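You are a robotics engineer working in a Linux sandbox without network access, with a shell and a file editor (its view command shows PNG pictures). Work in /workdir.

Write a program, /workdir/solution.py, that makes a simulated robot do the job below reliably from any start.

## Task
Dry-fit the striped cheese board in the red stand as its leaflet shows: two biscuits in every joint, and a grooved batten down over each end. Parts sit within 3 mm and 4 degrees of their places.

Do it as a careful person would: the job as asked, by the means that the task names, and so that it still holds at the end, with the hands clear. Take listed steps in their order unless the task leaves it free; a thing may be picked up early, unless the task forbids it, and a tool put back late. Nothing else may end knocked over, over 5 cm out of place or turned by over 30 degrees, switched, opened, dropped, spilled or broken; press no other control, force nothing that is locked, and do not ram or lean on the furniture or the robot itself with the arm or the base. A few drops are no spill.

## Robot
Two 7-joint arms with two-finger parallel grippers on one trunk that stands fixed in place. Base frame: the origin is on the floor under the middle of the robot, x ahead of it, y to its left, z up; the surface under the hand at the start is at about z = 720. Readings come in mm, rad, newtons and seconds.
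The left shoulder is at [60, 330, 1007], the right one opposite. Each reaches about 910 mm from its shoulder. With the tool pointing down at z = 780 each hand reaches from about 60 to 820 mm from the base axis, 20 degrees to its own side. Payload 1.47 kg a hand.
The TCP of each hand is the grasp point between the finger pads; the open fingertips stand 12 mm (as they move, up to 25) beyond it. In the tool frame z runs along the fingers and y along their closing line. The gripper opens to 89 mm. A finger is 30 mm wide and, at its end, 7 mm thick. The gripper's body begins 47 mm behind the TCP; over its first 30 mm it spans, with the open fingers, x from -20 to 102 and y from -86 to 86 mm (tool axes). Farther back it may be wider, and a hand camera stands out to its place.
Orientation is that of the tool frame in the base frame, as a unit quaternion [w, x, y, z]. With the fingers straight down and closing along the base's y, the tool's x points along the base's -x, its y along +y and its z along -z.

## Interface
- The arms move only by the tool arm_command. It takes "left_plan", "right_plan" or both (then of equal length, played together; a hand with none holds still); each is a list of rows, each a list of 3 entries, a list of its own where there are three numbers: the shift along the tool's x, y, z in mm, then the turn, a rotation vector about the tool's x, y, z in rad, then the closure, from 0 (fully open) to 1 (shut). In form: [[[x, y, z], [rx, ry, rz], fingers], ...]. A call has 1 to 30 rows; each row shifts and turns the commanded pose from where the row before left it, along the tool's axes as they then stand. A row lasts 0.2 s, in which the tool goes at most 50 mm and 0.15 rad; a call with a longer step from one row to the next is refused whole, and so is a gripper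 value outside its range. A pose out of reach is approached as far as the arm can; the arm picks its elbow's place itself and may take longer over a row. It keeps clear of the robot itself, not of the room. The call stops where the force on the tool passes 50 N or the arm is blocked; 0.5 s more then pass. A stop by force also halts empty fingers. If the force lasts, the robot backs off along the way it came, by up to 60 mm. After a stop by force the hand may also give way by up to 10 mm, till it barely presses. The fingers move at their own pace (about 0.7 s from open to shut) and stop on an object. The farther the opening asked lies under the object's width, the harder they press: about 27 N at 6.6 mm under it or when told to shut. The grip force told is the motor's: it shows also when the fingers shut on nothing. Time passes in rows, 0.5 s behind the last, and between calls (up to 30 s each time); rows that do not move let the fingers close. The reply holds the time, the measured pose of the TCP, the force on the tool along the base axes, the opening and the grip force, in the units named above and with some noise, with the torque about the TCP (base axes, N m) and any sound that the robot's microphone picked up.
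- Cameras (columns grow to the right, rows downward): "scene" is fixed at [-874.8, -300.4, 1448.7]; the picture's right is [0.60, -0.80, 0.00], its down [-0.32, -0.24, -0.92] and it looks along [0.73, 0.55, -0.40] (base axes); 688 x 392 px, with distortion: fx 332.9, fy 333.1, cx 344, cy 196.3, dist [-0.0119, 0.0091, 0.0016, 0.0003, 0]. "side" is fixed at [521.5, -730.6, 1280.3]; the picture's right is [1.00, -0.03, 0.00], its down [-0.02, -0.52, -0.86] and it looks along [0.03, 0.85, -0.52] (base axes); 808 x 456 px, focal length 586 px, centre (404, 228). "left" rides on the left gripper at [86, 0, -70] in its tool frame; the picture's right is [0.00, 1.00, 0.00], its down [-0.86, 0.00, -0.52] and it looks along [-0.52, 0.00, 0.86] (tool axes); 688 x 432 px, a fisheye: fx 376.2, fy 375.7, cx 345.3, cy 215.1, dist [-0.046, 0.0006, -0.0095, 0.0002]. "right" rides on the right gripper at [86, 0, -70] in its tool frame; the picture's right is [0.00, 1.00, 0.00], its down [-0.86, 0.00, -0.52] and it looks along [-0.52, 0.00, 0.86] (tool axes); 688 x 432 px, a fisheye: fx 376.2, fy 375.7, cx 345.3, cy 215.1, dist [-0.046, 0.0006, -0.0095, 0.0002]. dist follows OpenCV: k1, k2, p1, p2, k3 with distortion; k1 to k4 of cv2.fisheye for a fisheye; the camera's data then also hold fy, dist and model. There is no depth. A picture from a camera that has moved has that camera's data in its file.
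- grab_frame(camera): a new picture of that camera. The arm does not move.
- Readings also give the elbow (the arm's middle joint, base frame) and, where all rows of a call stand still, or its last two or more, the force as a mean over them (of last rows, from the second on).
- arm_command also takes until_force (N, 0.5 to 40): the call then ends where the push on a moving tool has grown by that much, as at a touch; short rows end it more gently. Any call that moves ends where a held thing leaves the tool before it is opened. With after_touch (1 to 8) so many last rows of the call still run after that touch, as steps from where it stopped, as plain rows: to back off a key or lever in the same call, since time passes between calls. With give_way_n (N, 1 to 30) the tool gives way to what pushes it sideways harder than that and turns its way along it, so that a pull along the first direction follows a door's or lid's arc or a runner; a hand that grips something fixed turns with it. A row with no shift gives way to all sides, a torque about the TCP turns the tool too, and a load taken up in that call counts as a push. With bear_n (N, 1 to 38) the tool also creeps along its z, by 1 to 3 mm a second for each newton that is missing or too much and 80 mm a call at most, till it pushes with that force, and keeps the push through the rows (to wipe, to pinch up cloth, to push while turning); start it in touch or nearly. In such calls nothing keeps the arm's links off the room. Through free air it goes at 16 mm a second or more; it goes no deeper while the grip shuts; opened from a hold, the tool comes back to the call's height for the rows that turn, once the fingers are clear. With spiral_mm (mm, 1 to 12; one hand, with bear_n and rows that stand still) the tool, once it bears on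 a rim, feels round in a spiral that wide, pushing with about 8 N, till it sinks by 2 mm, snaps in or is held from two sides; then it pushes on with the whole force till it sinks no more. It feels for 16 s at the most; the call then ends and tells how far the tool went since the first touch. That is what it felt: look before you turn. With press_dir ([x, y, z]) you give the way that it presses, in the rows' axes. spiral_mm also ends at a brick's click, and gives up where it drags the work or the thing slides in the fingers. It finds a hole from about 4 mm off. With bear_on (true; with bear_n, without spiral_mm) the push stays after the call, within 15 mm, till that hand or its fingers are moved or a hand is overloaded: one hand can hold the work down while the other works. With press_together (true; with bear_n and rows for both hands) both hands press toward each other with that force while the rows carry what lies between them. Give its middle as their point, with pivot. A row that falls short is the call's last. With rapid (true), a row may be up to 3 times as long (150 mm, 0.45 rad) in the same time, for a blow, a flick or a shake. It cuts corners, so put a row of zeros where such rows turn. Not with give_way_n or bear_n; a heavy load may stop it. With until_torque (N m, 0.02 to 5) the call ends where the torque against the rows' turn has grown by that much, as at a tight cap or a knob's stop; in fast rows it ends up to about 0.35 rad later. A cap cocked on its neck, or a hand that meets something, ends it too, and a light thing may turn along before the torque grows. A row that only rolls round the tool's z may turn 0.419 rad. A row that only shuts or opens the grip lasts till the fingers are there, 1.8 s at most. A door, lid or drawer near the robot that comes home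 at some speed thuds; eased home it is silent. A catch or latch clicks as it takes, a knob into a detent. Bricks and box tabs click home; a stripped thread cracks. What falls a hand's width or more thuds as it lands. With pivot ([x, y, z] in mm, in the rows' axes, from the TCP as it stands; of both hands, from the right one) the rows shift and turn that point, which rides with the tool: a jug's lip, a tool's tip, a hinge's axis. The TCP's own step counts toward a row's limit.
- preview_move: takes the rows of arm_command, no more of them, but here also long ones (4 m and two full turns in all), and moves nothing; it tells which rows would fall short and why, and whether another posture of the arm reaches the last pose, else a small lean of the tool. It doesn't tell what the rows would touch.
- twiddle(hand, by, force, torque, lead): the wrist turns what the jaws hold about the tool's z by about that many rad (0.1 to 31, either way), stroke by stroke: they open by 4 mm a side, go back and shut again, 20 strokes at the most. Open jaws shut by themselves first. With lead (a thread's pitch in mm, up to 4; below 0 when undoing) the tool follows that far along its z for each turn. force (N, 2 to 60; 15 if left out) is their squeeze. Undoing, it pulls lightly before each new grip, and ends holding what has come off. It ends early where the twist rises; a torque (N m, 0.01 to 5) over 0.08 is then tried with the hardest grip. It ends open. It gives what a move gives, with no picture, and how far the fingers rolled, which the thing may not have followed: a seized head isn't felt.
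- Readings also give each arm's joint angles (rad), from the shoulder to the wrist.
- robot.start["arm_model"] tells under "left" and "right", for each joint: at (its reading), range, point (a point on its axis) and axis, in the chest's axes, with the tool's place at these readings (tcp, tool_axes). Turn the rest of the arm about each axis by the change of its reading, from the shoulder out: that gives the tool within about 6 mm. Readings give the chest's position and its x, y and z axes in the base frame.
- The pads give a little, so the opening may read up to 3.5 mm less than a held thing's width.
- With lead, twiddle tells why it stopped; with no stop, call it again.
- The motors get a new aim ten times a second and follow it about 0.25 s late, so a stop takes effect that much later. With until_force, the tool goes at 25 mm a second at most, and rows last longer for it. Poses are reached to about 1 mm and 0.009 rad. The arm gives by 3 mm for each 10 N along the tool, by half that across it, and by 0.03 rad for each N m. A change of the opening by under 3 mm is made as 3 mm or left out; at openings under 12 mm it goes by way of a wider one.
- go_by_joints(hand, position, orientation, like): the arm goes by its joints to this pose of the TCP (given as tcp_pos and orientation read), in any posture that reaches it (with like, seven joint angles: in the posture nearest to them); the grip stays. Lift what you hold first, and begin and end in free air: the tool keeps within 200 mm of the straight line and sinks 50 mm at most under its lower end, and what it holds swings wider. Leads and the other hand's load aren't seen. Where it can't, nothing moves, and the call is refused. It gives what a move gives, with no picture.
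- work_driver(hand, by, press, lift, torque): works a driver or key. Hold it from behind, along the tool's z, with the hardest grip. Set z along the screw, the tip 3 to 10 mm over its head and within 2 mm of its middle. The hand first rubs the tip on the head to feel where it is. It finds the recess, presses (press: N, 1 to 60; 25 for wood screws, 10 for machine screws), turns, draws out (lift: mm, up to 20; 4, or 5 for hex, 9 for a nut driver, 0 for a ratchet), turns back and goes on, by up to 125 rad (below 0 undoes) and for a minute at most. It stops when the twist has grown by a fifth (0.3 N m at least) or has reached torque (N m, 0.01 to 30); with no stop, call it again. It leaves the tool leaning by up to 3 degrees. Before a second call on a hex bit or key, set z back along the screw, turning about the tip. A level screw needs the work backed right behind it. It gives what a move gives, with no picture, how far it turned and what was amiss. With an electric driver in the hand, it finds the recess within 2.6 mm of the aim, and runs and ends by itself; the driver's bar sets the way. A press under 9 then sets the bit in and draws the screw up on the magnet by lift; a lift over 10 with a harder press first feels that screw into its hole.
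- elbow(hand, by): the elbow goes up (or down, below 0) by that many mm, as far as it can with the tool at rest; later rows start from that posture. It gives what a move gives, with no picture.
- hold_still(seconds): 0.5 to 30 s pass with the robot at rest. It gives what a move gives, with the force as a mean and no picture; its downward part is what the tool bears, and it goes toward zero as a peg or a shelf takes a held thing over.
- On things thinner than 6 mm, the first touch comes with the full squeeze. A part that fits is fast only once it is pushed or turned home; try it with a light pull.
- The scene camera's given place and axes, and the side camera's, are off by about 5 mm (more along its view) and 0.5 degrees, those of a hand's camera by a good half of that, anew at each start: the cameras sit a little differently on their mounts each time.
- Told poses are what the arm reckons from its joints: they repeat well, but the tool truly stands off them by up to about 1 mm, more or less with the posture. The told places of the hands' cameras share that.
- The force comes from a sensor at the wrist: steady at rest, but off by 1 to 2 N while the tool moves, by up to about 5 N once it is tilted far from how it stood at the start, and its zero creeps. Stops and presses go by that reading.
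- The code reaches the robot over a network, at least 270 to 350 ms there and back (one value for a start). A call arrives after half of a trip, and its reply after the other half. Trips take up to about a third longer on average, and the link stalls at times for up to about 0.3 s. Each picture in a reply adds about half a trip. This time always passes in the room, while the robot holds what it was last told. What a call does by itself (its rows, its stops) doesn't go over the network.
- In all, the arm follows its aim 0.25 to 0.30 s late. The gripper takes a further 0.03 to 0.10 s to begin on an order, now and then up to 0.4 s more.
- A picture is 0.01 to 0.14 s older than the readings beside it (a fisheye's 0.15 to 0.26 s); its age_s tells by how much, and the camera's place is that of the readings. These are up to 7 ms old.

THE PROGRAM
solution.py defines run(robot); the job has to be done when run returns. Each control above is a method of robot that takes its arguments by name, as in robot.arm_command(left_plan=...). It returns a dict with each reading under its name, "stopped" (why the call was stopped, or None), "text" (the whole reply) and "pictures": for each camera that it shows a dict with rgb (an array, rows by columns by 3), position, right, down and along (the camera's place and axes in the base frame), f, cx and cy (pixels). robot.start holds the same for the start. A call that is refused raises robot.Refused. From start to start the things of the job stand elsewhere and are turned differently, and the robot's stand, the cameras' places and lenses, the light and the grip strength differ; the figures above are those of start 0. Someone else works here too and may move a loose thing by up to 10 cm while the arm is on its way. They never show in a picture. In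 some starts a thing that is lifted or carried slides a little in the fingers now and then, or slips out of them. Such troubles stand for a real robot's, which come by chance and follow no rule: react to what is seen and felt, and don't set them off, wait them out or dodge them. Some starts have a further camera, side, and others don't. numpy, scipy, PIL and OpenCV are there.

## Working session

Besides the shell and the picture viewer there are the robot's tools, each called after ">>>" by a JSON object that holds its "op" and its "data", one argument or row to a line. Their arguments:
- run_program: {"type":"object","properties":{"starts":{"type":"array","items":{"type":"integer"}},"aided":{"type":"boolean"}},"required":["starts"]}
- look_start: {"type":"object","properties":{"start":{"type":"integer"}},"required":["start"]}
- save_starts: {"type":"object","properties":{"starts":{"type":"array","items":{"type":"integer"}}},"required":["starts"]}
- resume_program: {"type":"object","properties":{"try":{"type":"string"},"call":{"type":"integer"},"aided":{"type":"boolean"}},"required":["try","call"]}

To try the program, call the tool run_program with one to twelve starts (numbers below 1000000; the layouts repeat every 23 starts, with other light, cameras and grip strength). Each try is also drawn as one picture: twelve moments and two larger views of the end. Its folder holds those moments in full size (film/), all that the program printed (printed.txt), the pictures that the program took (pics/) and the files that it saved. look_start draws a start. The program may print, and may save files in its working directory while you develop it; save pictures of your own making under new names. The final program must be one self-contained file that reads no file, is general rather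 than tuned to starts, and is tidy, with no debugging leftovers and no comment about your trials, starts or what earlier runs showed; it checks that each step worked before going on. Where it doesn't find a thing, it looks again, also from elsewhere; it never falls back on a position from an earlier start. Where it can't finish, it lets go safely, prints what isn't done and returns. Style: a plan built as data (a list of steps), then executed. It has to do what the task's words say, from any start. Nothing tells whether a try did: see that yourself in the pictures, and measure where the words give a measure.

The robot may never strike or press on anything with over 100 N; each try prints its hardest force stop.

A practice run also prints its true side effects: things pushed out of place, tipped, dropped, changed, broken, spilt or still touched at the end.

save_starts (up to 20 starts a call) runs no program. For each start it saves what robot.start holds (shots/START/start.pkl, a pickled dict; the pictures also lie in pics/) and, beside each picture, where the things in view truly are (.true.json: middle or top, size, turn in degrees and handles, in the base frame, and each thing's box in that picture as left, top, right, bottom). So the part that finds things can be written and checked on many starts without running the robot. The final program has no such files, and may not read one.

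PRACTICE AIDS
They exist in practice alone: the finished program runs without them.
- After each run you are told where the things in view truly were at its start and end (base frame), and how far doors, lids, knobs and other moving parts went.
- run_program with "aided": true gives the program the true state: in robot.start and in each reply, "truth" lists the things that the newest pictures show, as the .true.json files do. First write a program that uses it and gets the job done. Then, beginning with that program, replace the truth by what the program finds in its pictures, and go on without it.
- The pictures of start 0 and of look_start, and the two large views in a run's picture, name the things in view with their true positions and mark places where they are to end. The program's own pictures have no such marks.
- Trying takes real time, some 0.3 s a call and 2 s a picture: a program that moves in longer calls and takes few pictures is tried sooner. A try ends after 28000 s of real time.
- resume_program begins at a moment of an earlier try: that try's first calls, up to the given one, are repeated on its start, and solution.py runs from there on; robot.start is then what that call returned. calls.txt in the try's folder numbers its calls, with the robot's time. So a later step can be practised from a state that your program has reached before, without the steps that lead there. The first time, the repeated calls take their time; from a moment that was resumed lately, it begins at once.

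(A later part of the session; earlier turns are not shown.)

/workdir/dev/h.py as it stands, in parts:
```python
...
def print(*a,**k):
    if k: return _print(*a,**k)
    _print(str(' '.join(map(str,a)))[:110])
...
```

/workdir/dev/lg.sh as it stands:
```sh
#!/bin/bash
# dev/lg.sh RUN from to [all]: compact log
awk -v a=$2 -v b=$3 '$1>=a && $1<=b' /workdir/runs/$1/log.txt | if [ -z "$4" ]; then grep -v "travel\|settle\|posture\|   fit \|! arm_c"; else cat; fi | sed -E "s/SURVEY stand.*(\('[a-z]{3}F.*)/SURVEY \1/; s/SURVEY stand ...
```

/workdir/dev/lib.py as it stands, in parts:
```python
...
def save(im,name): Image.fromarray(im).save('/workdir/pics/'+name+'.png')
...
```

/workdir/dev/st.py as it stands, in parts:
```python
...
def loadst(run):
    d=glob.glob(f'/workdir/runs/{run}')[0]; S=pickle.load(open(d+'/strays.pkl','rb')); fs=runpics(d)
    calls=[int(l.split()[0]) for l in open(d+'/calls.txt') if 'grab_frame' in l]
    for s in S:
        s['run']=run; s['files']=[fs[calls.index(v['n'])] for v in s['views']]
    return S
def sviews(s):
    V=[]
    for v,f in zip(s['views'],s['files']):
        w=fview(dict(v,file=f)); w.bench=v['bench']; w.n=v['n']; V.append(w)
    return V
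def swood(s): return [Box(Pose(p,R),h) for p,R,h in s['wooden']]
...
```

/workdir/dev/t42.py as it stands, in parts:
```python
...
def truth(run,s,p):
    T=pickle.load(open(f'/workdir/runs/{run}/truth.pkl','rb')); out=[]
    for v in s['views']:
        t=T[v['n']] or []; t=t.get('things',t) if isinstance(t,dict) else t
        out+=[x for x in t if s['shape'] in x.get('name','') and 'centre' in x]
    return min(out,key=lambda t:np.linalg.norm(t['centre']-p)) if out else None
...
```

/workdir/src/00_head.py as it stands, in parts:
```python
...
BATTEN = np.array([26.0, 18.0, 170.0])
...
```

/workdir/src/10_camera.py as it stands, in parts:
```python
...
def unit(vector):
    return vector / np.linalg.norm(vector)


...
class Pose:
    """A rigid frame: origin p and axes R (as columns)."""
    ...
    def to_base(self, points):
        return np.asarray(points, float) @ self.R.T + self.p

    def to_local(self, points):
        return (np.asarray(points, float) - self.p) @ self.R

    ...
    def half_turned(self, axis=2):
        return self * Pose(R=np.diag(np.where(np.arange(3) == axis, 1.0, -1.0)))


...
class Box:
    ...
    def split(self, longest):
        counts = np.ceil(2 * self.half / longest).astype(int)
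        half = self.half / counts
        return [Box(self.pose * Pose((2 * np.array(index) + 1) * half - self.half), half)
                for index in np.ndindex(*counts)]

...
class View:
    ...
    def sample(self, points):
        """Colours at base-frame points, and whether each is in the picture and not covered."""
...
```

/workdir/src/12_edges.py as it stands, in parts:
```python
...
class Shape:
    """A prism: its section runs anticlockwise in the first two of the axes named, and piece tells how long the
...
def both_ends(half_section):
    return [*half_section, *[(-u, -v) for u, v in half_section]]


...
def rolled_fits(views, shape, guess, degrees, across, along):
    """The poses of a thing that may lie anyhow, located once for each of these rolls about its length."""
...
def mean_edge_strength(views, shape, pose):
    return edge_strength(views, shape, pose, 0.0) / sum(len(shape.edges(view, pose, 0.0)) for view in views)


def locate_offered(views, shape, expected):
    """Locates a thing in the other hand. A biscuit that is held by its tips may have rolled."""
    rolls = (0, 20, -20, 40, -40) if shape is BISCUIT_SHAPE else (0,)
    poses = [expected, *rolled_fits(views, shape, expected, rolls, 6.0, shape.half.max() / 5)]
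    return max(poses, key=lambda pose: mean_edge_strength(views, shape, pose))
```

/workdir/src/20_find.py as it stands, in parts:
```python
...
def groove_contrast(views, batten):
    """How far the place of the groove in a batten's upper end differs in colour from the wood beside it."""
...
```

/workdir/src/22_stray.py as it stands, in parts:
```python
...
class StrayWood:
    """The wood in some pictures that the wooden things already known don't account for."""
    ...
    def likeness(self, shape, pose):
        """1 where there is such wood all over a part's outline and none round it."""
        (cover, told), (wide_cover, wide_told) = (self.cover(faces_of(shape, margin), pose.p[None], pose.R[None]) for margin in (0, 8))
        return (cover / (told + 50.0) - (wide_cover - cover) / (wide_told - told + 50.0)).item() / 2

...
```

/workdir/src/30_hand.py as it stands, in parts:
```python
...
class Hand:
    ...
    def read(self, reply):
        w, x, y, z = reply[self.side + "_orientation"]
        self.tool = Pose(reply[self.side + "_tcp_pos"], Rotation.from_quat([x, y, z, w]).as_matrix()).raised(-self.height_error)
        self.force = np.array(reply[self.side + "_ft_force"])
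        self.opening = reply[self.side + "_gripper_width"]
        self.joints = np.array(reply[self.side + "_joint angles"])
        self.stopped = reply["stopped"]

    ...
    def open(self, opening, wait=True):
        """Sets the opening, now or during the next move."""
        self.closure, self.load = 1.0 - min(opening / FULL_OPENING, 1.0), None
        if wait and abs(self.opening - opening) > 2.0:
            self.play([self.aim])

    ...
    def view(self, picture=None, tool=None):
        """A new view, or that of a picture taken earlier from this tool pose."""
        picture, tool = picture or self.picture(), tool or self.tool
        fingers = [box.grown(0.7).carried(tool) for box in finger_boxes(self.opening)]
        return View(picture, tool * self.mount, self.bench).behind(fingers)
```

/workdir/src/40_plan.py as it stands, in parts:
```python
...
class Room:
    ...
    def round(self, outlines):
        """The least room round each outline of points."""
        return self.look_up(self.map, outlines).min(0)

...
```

```bash
cd /workdir && cat > dev/lh.sh <<'E'
#!/bin/bash
# very compact log
W=${W:-140} /workdir/dev/lg.sh "$@" | grep -v "find\|sharp\|STEP\|feel\|RECOVER\|lower\|check\| aim\|shut w\|PUTBACK\|SURVEY$" | sed -E 's/^ ?([0-9]+) [0-9.]+ /\1 /; s/MISHAP in /!/; s/\. / /g; s/\[ /[/g; s/-0\.0/0/g; s/0\.0,/0,/g; s/grooved |slotted walnut |plain walnut //'
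E
chmod +x dev/lh.sh; for s in 2 7 8 9; do echo == $s; dev/lh.sh 023_start$s 20 $([ $s = 8 ] && echo 200 || echo 440) | uniq | head -42; done
```

```text
== 2
21 take batten [730 -210.1 811 ] yaw 90.3 right tilt 0
25 INJECTED batten [680.7, -24.3, 1060.6]
26 !play the batten has left the right hand
47 SURVEY ('batF', [614.0, 310, 735.0], 94)]
59 STUDIED batten [612.4 311.4 733.9] up[0.37, 0.93, 0] yaw-86 TRUE[565 -119 745] err[47.4 430.4 -11.1] yaw-34.0 tilt90
61 take batten [612.4 311.4 733.9] yaw -86.4 left tilt 0
63 !shut the left hand did not get the batten (opening 17.9)
84 SURVEY ('batF', [609.0, 307.0, 739.0], 94)]
95 STUDIED batten [605 302.1 733.4] up[0.46, -0.89, 03] yaw95 TRUE[565 -119 745] err[40 421.1 -11.6] yaw-34.0 tilt90
97 take batten [605 302.1 733.4] yaw 95.4 left tilt 0
98 !take the left hand met something on its way down to the batten
118 SURVEY ('batF', [609.0, 307.0, 737.0], 94)]
126 STUDIED batten [614.3 308.5 733.2] up[0.37, 0.93, 0.0] yaw-86 TRUE[565 -119 745] err[49.3 427.5 -11.8] yaw-34.0 tilt90
128 take batten [614.3 308.5 733.2] yaw -86.4 left tilt 0
130 !shut the left hand did not get the batten (opening 17.9)
151 SURVEY ('batF', [611.0, 304.0, 740.0], 94)]
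162 STUDIED batten [613.4 305.4 733.1] up[-0.38, -0.93, 0] yaw93 TRUE[565 -119 745] err[48.4 424.4 -11.9] yaw-34.0 tilt90
164 take batten [613.4 305.4 733.1] yaw 93.7 left tilt 0
166 !shut the left hand did not get the batten (opening 17.9)
187 SURVEY ('batF', [609.0, 301.0, 740.0], 94)]
198 STUDIED batten [609.1 302.4 733.9] up[-0.37, -0.93, 0] yaw93 TRUE[565 -119 745] err[44.1 421.4 -11.1] yaw-34.0 tilt90
200 take batten [609.1 302.4 733.9] yaw 93.5 left tilt 0
202 !shut the left hand did not get the batten (opening 17.9)
223 SURVEY ('batF', [564.0, -119.0, 745.0], 151)]
238 STUDIED batten [564.9 -119 741.7] up[-0.93, -0.37, 0] yaw137 TRUE[565 -119 745] err[-0.1 0 -3.3] yaw-34.0 tilt90
240 take batten [564.9 -119 741.7] yaw 137.5 right tilt 0
247 SETDOWN batten [589.7 40.2 733 ] up[-1.0, 0, 0.0] yaw-106 TRUE[565 -119 745] err[24.7 159.2 -12 ] yaw-34.0 tilt90
259 STUDIED batten [588.9 41.1 733 ] up[-1.0, 0, 0] yaw-116 TRUE[589 41 733] err[-0.1 0.1 0 ] yaw20.0 tilt90
261 take batten [588.9 41.1 733 ] yaw -116.9 right tilt 0
266 !take_aim the batten has slid in the fingers
274 SETDOWN batten [569.1 -300 805 ] up[0, 0, 1.0] yaw0 TRUE[800 -210 811] err[-230.9 -90 -6 ] yaw-90.0 tilt0
293 SURVEY ('cheF', [609.0, 298.0, 738.0], -176)]
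297 take batten [574.4 -300.3 805 ] yaw -179.9 right tilt 0
318 ASIDE batten [800 -210 811.]
322 take batten [799.7 -210.5 811 ] yaw 89.5 right tilt 0
326 INJECTED batten [684.3, -105.6, 971.8]
327 !play the batten has left the right hand
347 SURVEY ('batF', [870, -75.0, 731.0], -4)]
355 STUDIED batten [868.3 -75.1 733 ] up[-1.0, 0, 0.0] yaw-120 TRUE[868 -75 733] err[0.3 -0.1 0 ] yaw-126.0 tilt90
361 DRAGGED [-111.5 23.7 0 ] batten [756.6 -50.7 733 ] up[-1.0, 0, 0.0] yaw-120 TRUE[725 -2 813] err[31.6 -48.7 -80 ] yaw-90.0
369 STUDIED batten [856.1 -72.7 729 ] up[0, 1.0, 0.0] yaw176 TRUE[855 -72 729] err[1.1 -0.7 0 ] yaw177.0 tilt90
375 DRAGGED [-99.8 21.2 0 ] batten [756.2 -52.9 729 ] up[0, 1.0, 0.0] yaw176 TRUE[855 -72 729] err[-98.8 19.1 0 ] yaw177.0 tilt
== 7
21 take batten [730.1 -210 811 ] yaw 90.3 right tilt 0
28 INJECTED batten [723.4, -26.1, 1053.0]
29 !play the batten has left the right hand
50 SURVEY ('batF', [750, 129.0, 747.0], 1)]
59 STUDIED batten [749.7 127.5 749 ] up[0, 1.0, 0.0] yaw179 TRUE[749 127 749] err[0.7 0.5 0 ] yaw0.0 tilt90
61 take batten [749.7 127.5 749 ] yaw 179.9 left tilt 0
70 offered d[0.8 -0.6 -1.6] r[-1 -3 -16.] 1.61
70 OFFERED True batten [548.4 3.3 843.1] up[-0.46, 0.49, 0.74] yaw48 TRUE[549 3 845] err[-0.6 0.3 -1.9] yaw-131.0 tilt42
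77 TAKEN OVER
91 ASIDE batten [798 -210 811.]
95 take batten [799.6 -209.9 811 ] yaw 89.3 right tilt 0
102 INJECTED batten [539.7, -418.2, 1013.9]
103 !play the batten has left the right hand
124 !fit no batten is to be seen
143 !fit no batten is to be seen
162 !fit no batten is to be seen
181 !fit no batten is to be seen
200 !fit no batten is to be seen
219 !fit no batten is to be seen
238 !fit no batten is to be seen
== 8
24 take batten [729.6 -310 811 ] yaw 89.3 right tilt 0
28 INJECTED batten [694.1, -180.3, 1006.3]
29 !play the batten has left the right hand
50 SURVEY ('batF', [759.0, -346.0, 753.0], 175)]
61 STUDIED batten [757.9 -346.6 754.7] up[0.97, 02, 0.26] yaw-88 TRUE[758 -347 754] err[-0.1 0.4 0.7] yaw90.0 tilt105
63 take batten [757.9 -346.6 754.7] yaw -88.3 right tilt 0
70 SETDOWN batten [580.6 -79.8 733 ] up[1.0, 0, 0.0] yaw165 TRUE[758 -347 754] err[-177.4 267.2 -21 ] yaw90.0 tilt105
81 STUDIED batten [580.9 -76.2 732 ] up[-0.54, -0.84, 0] yaw57 TRUE[580 -78 733] err[0.9 1.8 -1 ] yaw-33.0 tilt90
81 !retrieve no hand can pick the fallen batten up
103 ASIDE batten [800 -310 811.]
107 take batten [800 -310 811.] yaw 88.8 right tilt 0
114 SETDOWN batten [550.4 -90.2 805 ] up[0, 0, 1.0] yaw89 TRUE[580 -78 733] err[-29.6 -12.2 72 ] yaw-33.0 tilt90
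118 take batten [549.7 -90.8 805 ] yaw 90.4 right tilt 0
136 ASIDE batten [842 420 805.]
139 !set_aside the batten is not where it was seen
160 SURVEY ('batF', [579.0, -78.0, 735.0], 45)]
175 STUDIED batten [581.2 -75.8 731.1] up[-0.84, -0.54, 01] yaw56 TRUE[580 -78 733] err[1.2 2.2 -1.9] yaw-33.0 tilt90
175 !retrieve no hand can pick the fallen batten up
197 SURVEY ('batF', [580, -79.0, 735.0], 50)]
== 9
21 take batten [729.9 -310.6 811 ] yaw 89.6 right tilt 0
27 INJECTED batten [723.3, -125.8, 1051.8]
28 !play the batten has left the right hand
49 ASIDE batten [798 -310 811.]
53 take batten [799.3 -310.4 811 ] yaw 90.1 right tilt 0
60 SETDOWN batten [550.1 30.7 805 ] up[0, 0, 1.0] yaw89 TRUE[709 13 749] err[-158.9 17.7 56 ] yaw173.0 tilt90
64 take batten [550.4 30.5 805 ] yaw 89.9 right tilt 0
81 ASIDE batten [844 418 805.]
84 !set_aside the batten is not where it was seen
105 SURVEY ('batF', [710, 13.0, 746.0], -3)]
113 STUDIED batten [709.3 13.1 749 ] up[0, 1.0, 0.0] yaw172 TRUE[709 13 749] err[0.3 0.1 0 ] yaw173.0 tilt90
116 take batten [709.3 13.1 749 ] yaw 172.8 right tilt 0
127 offered d[0.5 0.7 -0.5] r[4 9 -13.] 1.38
127 OFFERED True batten [562.8 -9.3 847.9] up[08, 0.49, -0.87] yaw-30 TRUE[562 -9 848] err[0.8 -0.3 -0.1] yaw-32.0 tilt150
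133 TAKEN OVER
137 !take_aim the batten has slid in the fingers
138 !put_back there is no room to put the batten down
139 !put_back there is no room to put the batten down
140 !put_back there is no room to put the batten down
141 !put_back there is no room to put the batten down
142 !put_back there is no room to put the batten down
143 !put_back there is no room to put the batten down
144 !put_back there is no room to put the batten down
```

```bash
cd /workdir && grep SURVEY runs/023_start2/log.txt | sed -n 1,2p | sed -E "s/\('bis[^)]*\),? ?//g; s/\.0//g"; dev/lh.sh 023_start2 376 440; S=2 W=420 H=330 python3 dev/st.py 023_start8 81 175 && cp pics/a.png pics/b.png && S=2 W=420 H=330 python3 dev/st.py 023_start2 259 355 && python3 -c "
from PIL import Image; import numpy as np
a=np.array(Image.open('pics/a.png'));b=np.array(Image.open('pics/b.png'));w=max(a.shape[1],b.shape[1])
Image.fromarray(np.vstack([np.pad(x,((0,0),(0,w-x.shape[1]),(0,0))) for x in (b,a)])).save('pics/a.png')"
```

```text
  11   25.5 SURVEY stand [724.4 100.4 730. ] 90 [('pla', [697, 386, 737], 19), ('slo', [572, 128, 737], 141), ('map', [811, 144, 737], 118), ('map', [608, 460, 737], 2), ('che', [608, 309, 737], 4), ('bat', [730, -212, 811], 91), ('bat', [800, -210, 811], 89)]
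  47  125.6 SURVEY stand [725.6  99.9 730. ] 90 [('pla', [698, 386, 737], 19), ('slo', [572, 129, 737], 141), ('map', [810, 145, 737], 118), ('map', [609, 460, 737], 1), ('che', [561, -121, 737], 48), ('bat', [798, -210, 811], 89), ('batF', [614, 310, 735], 94)]
386 STUDIED batten [786.8 -60.5 729 ] up[0, -1.0, 0] yaw154 TRUE[787 -60 729] err[-0.2 -0.5 0 ] yaw154.0 tilt90
388 take batten [786.8 -60.5 729 ] yaw 154.2 right tilt 0
397 offered d[1.5 0.2 -0.5] r[5 -3 8.] 1.15
397 OFFERED False batten [565.7 -4.2 843.5] up[0.08, 0.32, 0.95] yaw143 TRUE[565 -3 845] err[0.7 -1.2 -1.5] yaw-37.0 tilt161
403 offered d[2.2 -0.3 -1.9] r[2 -3 -8.] 1.51
403 OFFERED True batten [584.7 8.3 851.4] up[-0.66, 0.62, 0.42] yaw-97 TRUE[583 9 853] err[1.7 -0.7 -1.6] yaw82.0 tilt115
412 TAKEN OVER
```

View /workdir/pics/a.png

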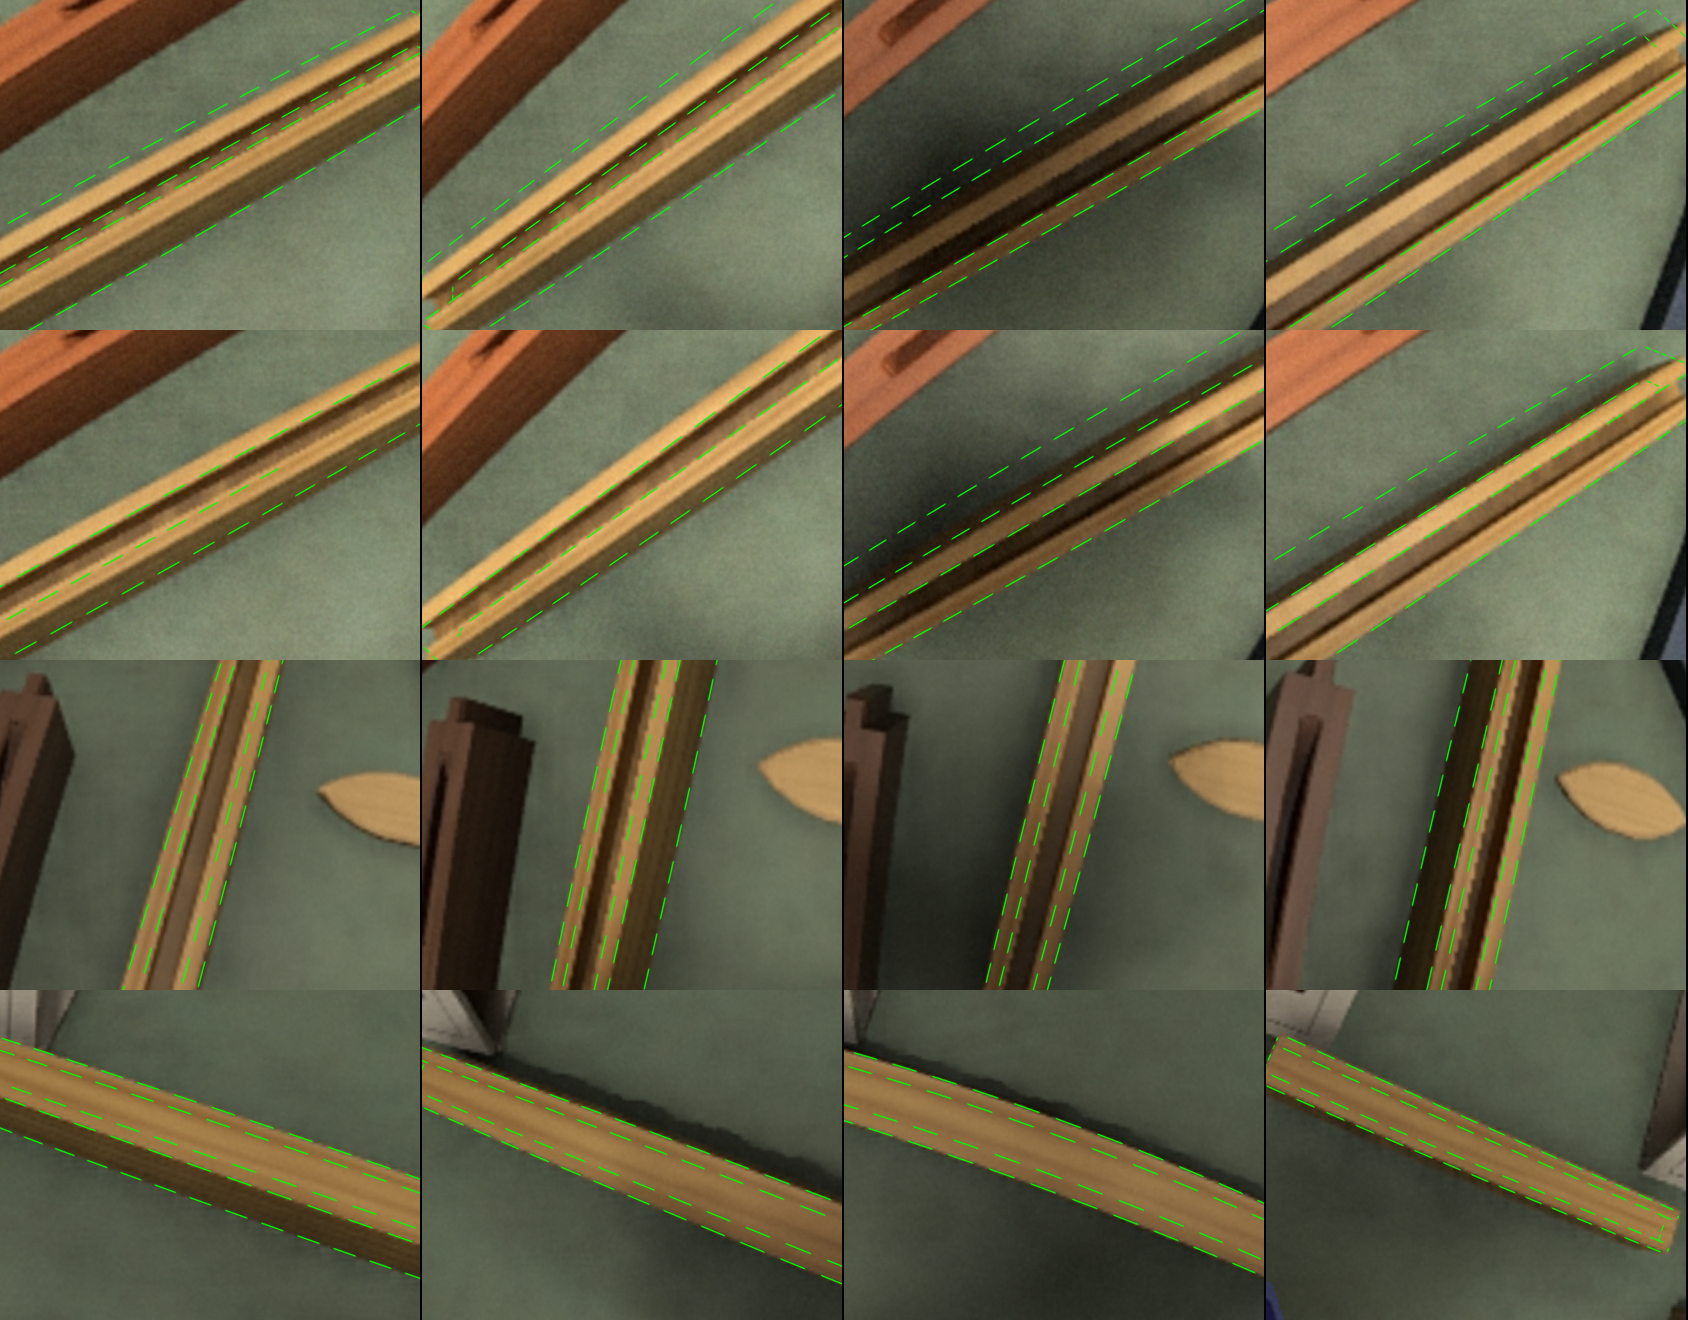

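```bash
cd /workdir && cat > dev/t46.py <<'E'
exec(open('/workdir/dev/t42.py').read().split("if __name__=='__main__':\n  np")[0])
np.set_printoptions(precision=2,suppress=True)
PLAIN=Shape(BATTEN, both_ends([BATTEN[:2]*(0.5,-0.5),BATTEN[:2]/2]),(0,1,2),(4.5,4.5,12.0))
def side(view,b):
    eye=unit(b.to_local(view.camera.p))
    if eye[0]<0.3: return None
    lines=[[[12.0,y,z] for z in np.linspace(-70,70,24)] for y in (-7,-3,0,3,7)]
    c,seen=view.sample(b.to_base(lines))
    if seen.all(0).sum()<8: return None
    l=c[:,seen.all(0)].sum(-1).mean(1); return round(float(1-l[1:4].min()/l[[0,4]].mean()),2)
for run in sys.argv[1:]:
    last=None
    for s in loadst(run):
        if s['tag'] not in('sharp','offer') or s['shape']!='batten': continue
        t=truth(run,s,s['pose'][0])
        if t is None or np.linalg.norm(t['centre']-s['pose'][0])>20 or t['centre']==last: continue
        last=t['centre']; V=sviews(s); t0=time.time()
        if s['tag']=='sharp':
            w=StrayWood(V,swood(s)); F=list(rolled_fits(w.views,PLAIN,Pose(*s['guess']),(0,22,-22,45,-45,67,-67,90),4.0,3.0)); V=w.views
            sc=[mean_edge_strength(V,PLAIN,f)*w.likeness(PLAIN,f) for f in F]; b=F[np.argmax(sc)]
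        else: sc=[0]; b=locate_offered(V,PLAIN,Pose(*s['guess']))
        print(run[-6:],s['call'],s['tag'],(b.p-t['centre']).round(1),b.R[2],'%.0fs'%(time.time()-t0),[[side(v,x) for v in V] for x in (b,b.half_turned())],['%.1f'%groove_contrast(V,x) for x in (b,b.half_turned())])
E
python3 dev/t46.py 023_start2 023_start7 023_start8 023_start9 | sed 's/None/-/g'; sed -n 1,40p dev/t32.py
```

```text
start2 238 sharp [ 0.1  0.2 -0.4] [-1.    0.01 -0.  ] 3s [[-, -, -, -], [0.55, 0.77, 0.62, 0.74]] ['2.7', '2.3']
start2 259 sharp [-0.2  0.  -1. ] [ 1.   -0.01 -0.  ] 3s [[0.48, 0.69, 0.51, 0.81], [-, -, -, -]] ['2.6', '3.1']
start2 355 sharp [ 0.3 -0.1 -1.1] [ 1. -0.  0.] 3s [[-0.05, 0.03, -0.01, -0.06], [-, -, -, -]] ['0.7', '1.0']
start2 369 sharp [ 0.3 -0.6 -0.7] [ 0.01 -1.   -0.  ] 3s [[-, -, -, -], [0.07, 0.37, -, 0.21]] ['0.9', '2.3']
start2 386 sharp [-0.3 -0.4 -0.6] [-0.01 -1.   -0.  ] 3s [[0.38, -, -, -], [-, -, -, -]] ['0.9', '0.2']
start2 397 offer [ 0.2 -0.8 -1.6] [-0.07 -0.32  0.95] 0s [[-, -], [-, -]] ['0.6', '7.2']
start2 403 offer [ 1.6 -0.5 -1.3] [-0.66  0.62  0.42] 0s [[-, -], [-, -]] ['3.1', '1.3']
start7 59 sharp [ 0.   0.5 -0.3] [ 0. -1. -0.] 3s [[-, -, -, -], [0.38, -, -, -]] ['0.9', '1.5']
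start7 70 offer [-0.7  0.4 -1.7] [-0.45  0.5   0.74] 0s [[-, -], [0.01, -0.01]] ['2.2', '1.2']
start8 61 sharp [ 0.   0.4 -0.4] [ 0.97 -0.01  0.25] 4s [[0.62, 0.47, 0.69, 0.5], [-, -, -, -]] ['3.1', '1.5']
start8 81 sharp [-0.9 -0.1 -0.9] [-1. -0.  0.] 3s [[-, -, -, -], [0.67, 0.66, 0.73, 0.59]] ['0.7', '1.9']
start9 113 sharp [-0.2  0.3 -0.7] [-0. -1. -0.] 4s [[-, -, -, -], [0.3, -, -, -]] ['0.4', '1.0']
start9 127 offer [0.3 0.  0.2] [-0.08  0.49 -0.87] 0s [[-, -], [-, -]] ['0.0', '0.0']
# offline Job.survey on recorded pictures
__name__='x'
exec(open('/workdir/dev/t28.py').read().split('steps=leaflet_steps')[0])
def gcalls(run): return [int(l.split()[0]) for l in open('/workdir/runs/'+run+'/calls.txt') if 'grab_frame' in l]
class FR: start=pickle.load(open('/workdir/shots/0/start.pkl','rb'))
Q=[]
_r=Survey.refined
def rr(s,shape,g):
    p,q=_r(s,shape,g); Q.append(round(float(q),2)); return p,q
Survey.refined=rr
def survey(j,V):
    it=itertools.cycle([V[i:i+2] for i in range(0,len(V),2)])
    j.overview=lambda hand,st:[v.behind([p.box for p in j.board()]) for v in next(it)]
    Q.clear(); j.survey()
def rep(j): return [(p.kind.name[:3],p.pose.p.round().tolist(),p.pose.R[2].round(2).tolist()) for p in j.loose if p.fallen]
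if sys.argv[1]=='first':
    for d in sorted(glob.glob('/workdir/runs/009_*')+glob.glob('/workdir/runs/016_*'))[int(sys.argv[2])::2]:
        run=os.path.basename(d)
        try: V=views_of(run,gcalls(run)[:4])
        except Exception as e: print(run,'skip',e); continue
        j=Job(FR); survey(j,V); print(d[-7:],len(j.loose),Q,rep(j))
else:
  for run,lo,hi,n in (('018_start1',29,40,0),('018_start2',29,40,0),('018_start6',44,55,0),('018_start4',86,108,1),('016_start33',297,314,14),('016_start29',476,493,11)):
    G=gcalls(run); j=Job(FR); survey(j,views_of(run,G[:4]))
    for s in j.steps[:n]: j.fitted[s]=s.part; j.put_in[s]=None
    t=time.time(); survey(j,views_of(run,[c for c in G if lo<=c<=hi])); print(run,len(j.loose),Q,rep(j),[k.name for k in j.missing()],'%.0fs'%(time.time()-t))
```

```bash
cd /workdir; wc -l src/*.py; cat dev/build.sh; cat dev/cfg.py; cat src/22_stray.py
```

```text
    37 src/00_head.py
   144 src/10_camera.py
   263 src/12_edges.py
    55 src/14_gripper.py
    75 src/16_parts.py
   241 src/20_find.py
   111 src/22_stray.py
    44 src/28_arm.py
   271 src/30_hand.py
   324 src/40_plan.py
   593 src/50_job.py
  2158 total
#!/bin/bash
# dev/build.sh [harness.py]
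cd /workdir; cat src/*.py > solution.py; for f in "$@"; do cat $f >> solution.py; done; python3 -c "exec(open('solution.py').read())"

_PROB=lambda i,kind:1.0
_ROWS=(4,24); _LAST=99; _SEED=0; _ONLY=(13,14)
# ---------------------------------------------------------------- finding parts that have fallen

def faces_of(shape, margin=0.0):
    """Points over a part's faces, or a margin outside of them, and the outward area that each stands for."""
    points, areas, half = [], [], shape.half + margin
    counts = np.clip(np.round(half / 2.5), 2, 14).astype(int)
    for axis, way in itertools.product(range(3), (1, -1)):
        lines = [[way] if k == axis else (np.arange(n) + 0.5) * 2 / n - 1 for k, n in enumerate(counts)]
        face = np.stack(np.meshgrid(*lines), -1).reshape(-1, 3) * half
        points += list(face)
        areas += [np.eye(3)[axis] * way * 4 * half.prod() / half[axis] / len(face)] * len(face)
    points, areas = np.array(points), np.array(areas)
    if shape is BISCUIT_SHAPE:
        taper = 1 - (points[:, 0] / half[0]) ** 2
        points[:, 2], areas[:, :2] = points[:, 2] * taper, areas[:, :2] * taper[:, None]
    return points, areas


class StrayWood:
    """The wood in some pictures that the wooden things already known don't account for."""

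    def __init__(self, views, wooden):
        self.views, self.maps = [view.behind(wooden) for view in views], []
        for view in views:
            r, b = np.moveaxis(chroma(cv2.GaussianBlur(view.rgb, (0, 0), 0.7)) - chroma(view.bench), -1, 0)
            wood = ramp(r - b, 0.1, 0.25) * (1.0 - MATERIALS["red"](r, b, None))
            wood = cv2.medianBlur((2 * wood - 1).astype(np.float32), 3)
            known = view.behind([box.grown(2.5) for box in wooden]).clear
            self.maps.append(np.where(np.isinf(known), wood, 0.0).astype(np.float32))

    def evidence(self, points):
        """For each picture: 1 where it shows such wood, -1 where it shows none, 0 where it can't tell."""
        return [cv2.remap(image, view.project(points).astype(np.float32), None, cv2.INTER_LINEAR)
                for view, image in zip(self.views, self.maps)]

    def lumps(self, area):
        """The points of each space that such wood may fill, over this area of the plan and down to near the bench."""
        grid = np.stack([PlanView.grid(BENCH_Z + height)[::2, ::2] for height in np.arange(2.0, 180.0, 5.0)])
        evidence = np.array([self.evidence(level) for level in grid])
        labels, _ = label((evidence.min(1) > -0.3) & ((evidence > 0.3).sum(1) >= 2) & area[::2, ::2], np.ones((3, 3, 3)))
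        lumps = [grid[labels == k] for k in np.unique(labels[:9])[1:]]
        return sorted([lump for lump in lumps if len(lump) >= 12], key=len)[-8:]

    def cover(self, faces, origins, turns):
        """For many poses of a part: how much such wood its outline covers in all pictures, less what else it covers,
        and how much of it the pictures can tell."""
        points, areas = (np.einsum("nij,mj->nmi", turns, vectors) for vectors in faces)
        points += origins[:, None]
        cover, told = 0.0, 0.0
        for view, evidence in zip(self.views, self.evidence(points)):
            sight = view.camera.p - points
            area = np.maximum(np.sum(areas * sight, axis=-1), 0.0) / np.linalg.norm(sight, axis=-1)
            cover, told = cover + np.sum(area * evidence, axis=1), told + np.sum(area * np.abs(evidence), axis=1)
        sunk = np.maximum(BENCH_Z - points[..., 2].min(1), 0.0)
        return cover - 0.03 * sunk * told, told

    def fit(self, shape, guess, spread):
        """Moves and turns a part till it best covers the wood. Returns its pose and the area covered."""
        rng, faces = np.random.default_rng(0), faces_of(shape)
        lengthwise = shape.half == shape.half.max()
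        mean, scatter = np.zeros(6), np.diag(np.square([*np.where(lengthwise, 2.0, 1.0) * spread, *np.where(lengthwise, 0.25, 0.12)]))
        for _ in range(14):
            steps = rng.multivariate_normal(mean, scatter, 100)
            cover, told = self.cover(faces, guess.to_base(steps[:, :3]), guess.R @ turn(steps[:, 3:]))
            best = np.argsort(-cover)[:16]
            scatter = 0.3 * scatter + 0.7 * (steps[best] - mean).T @ (steps[best] - mean) / len(best)
            mean = steps[best].mean(0)
        return guess.nudged(mean), cover.max()

    def likeness(self, shape, pose):
        """1 where there is such wood all over a part's outline and none round it."""
        (cover, told), (wide_cover, wide_told) = (self.cover(faces_of(shape, margin), pose.p[None], pose.R[None]) for margin in (0, 8))
        return (cover / (told + 50.0) - (wide_cover - cover) / (wide_told - told + 50.0)).item() / 2

    def fit_rolled(self, shape, guess, spread):
        """The best fit for any roll about the part's length."""
        along = np.eye(3)[shape.half.argmax()]
        return best_fit(self.fit(shape, guess * Pose(R=turn(along * roll)), spread) for roll in ALL_YAWS[::15])

    def find(self, shape, area):
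        """The pose of a part that lies about in this area of the plan, and its likeness."""
        fits = [(None, 0.0)]
        for lump in self.lumps(area):
            middle = lump.mean(0)
            along = np.linalg.eigh(np.cov((lump - middle).T))[1][:, -1]
            if 0.4 < np.ptp(lump @ along) / (2 * shape.half.max()) < 2.0:
                R = Rotation.align_vectors([along, UP], np.roll(np.eye(3), -shape.half.argmax(), axis=0)[:2], [100, 1])[0]
                pose, _ = self.fit_rolled(shape, Pose(middle, R.as_matrix()), 6.0)
                fits.append((pose, self.likeness(shape, pose)))
        return best_fit(fits)

    def sharpened(self, shape, rough):
        """A rough pose moved onto the edges in the pictures."""
        poses = rolled_fits(self.views, shape, rough, (0, 25, -25, 50, -50), 4.0, 3.0)
        return max(poses, key=lambda pose: mean_edge_strength(self.views, shape, pose) * self.likeness(shape, pose))


def laid_level(shape, pose, z):
    """A part's pose if it lay squarely on a top at this height."""
    return squared(pose, z + shape.half[np.abs(pose.R[2]).argmax()])


def right_way_round(views, part):
    """Of the poses with the same outline, the one that has the part's slots or groove where the pictures show them."""
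    if part.kind is GROOVED_BATTEN:
        return max((part.pose, part.pose.half_turned()), key=lambda way: groove_contrast(views, way))
    contrasts = [slot_contrast(view, part.pose) or 0.0 for view in views]
    upside_down = part.kind.wood == "walnut" and (part.kind is TOP_STAVE) == (max(contrasts) > 0.2)
    return part.pose.half_turned(0) if upside_down else part.pose
```

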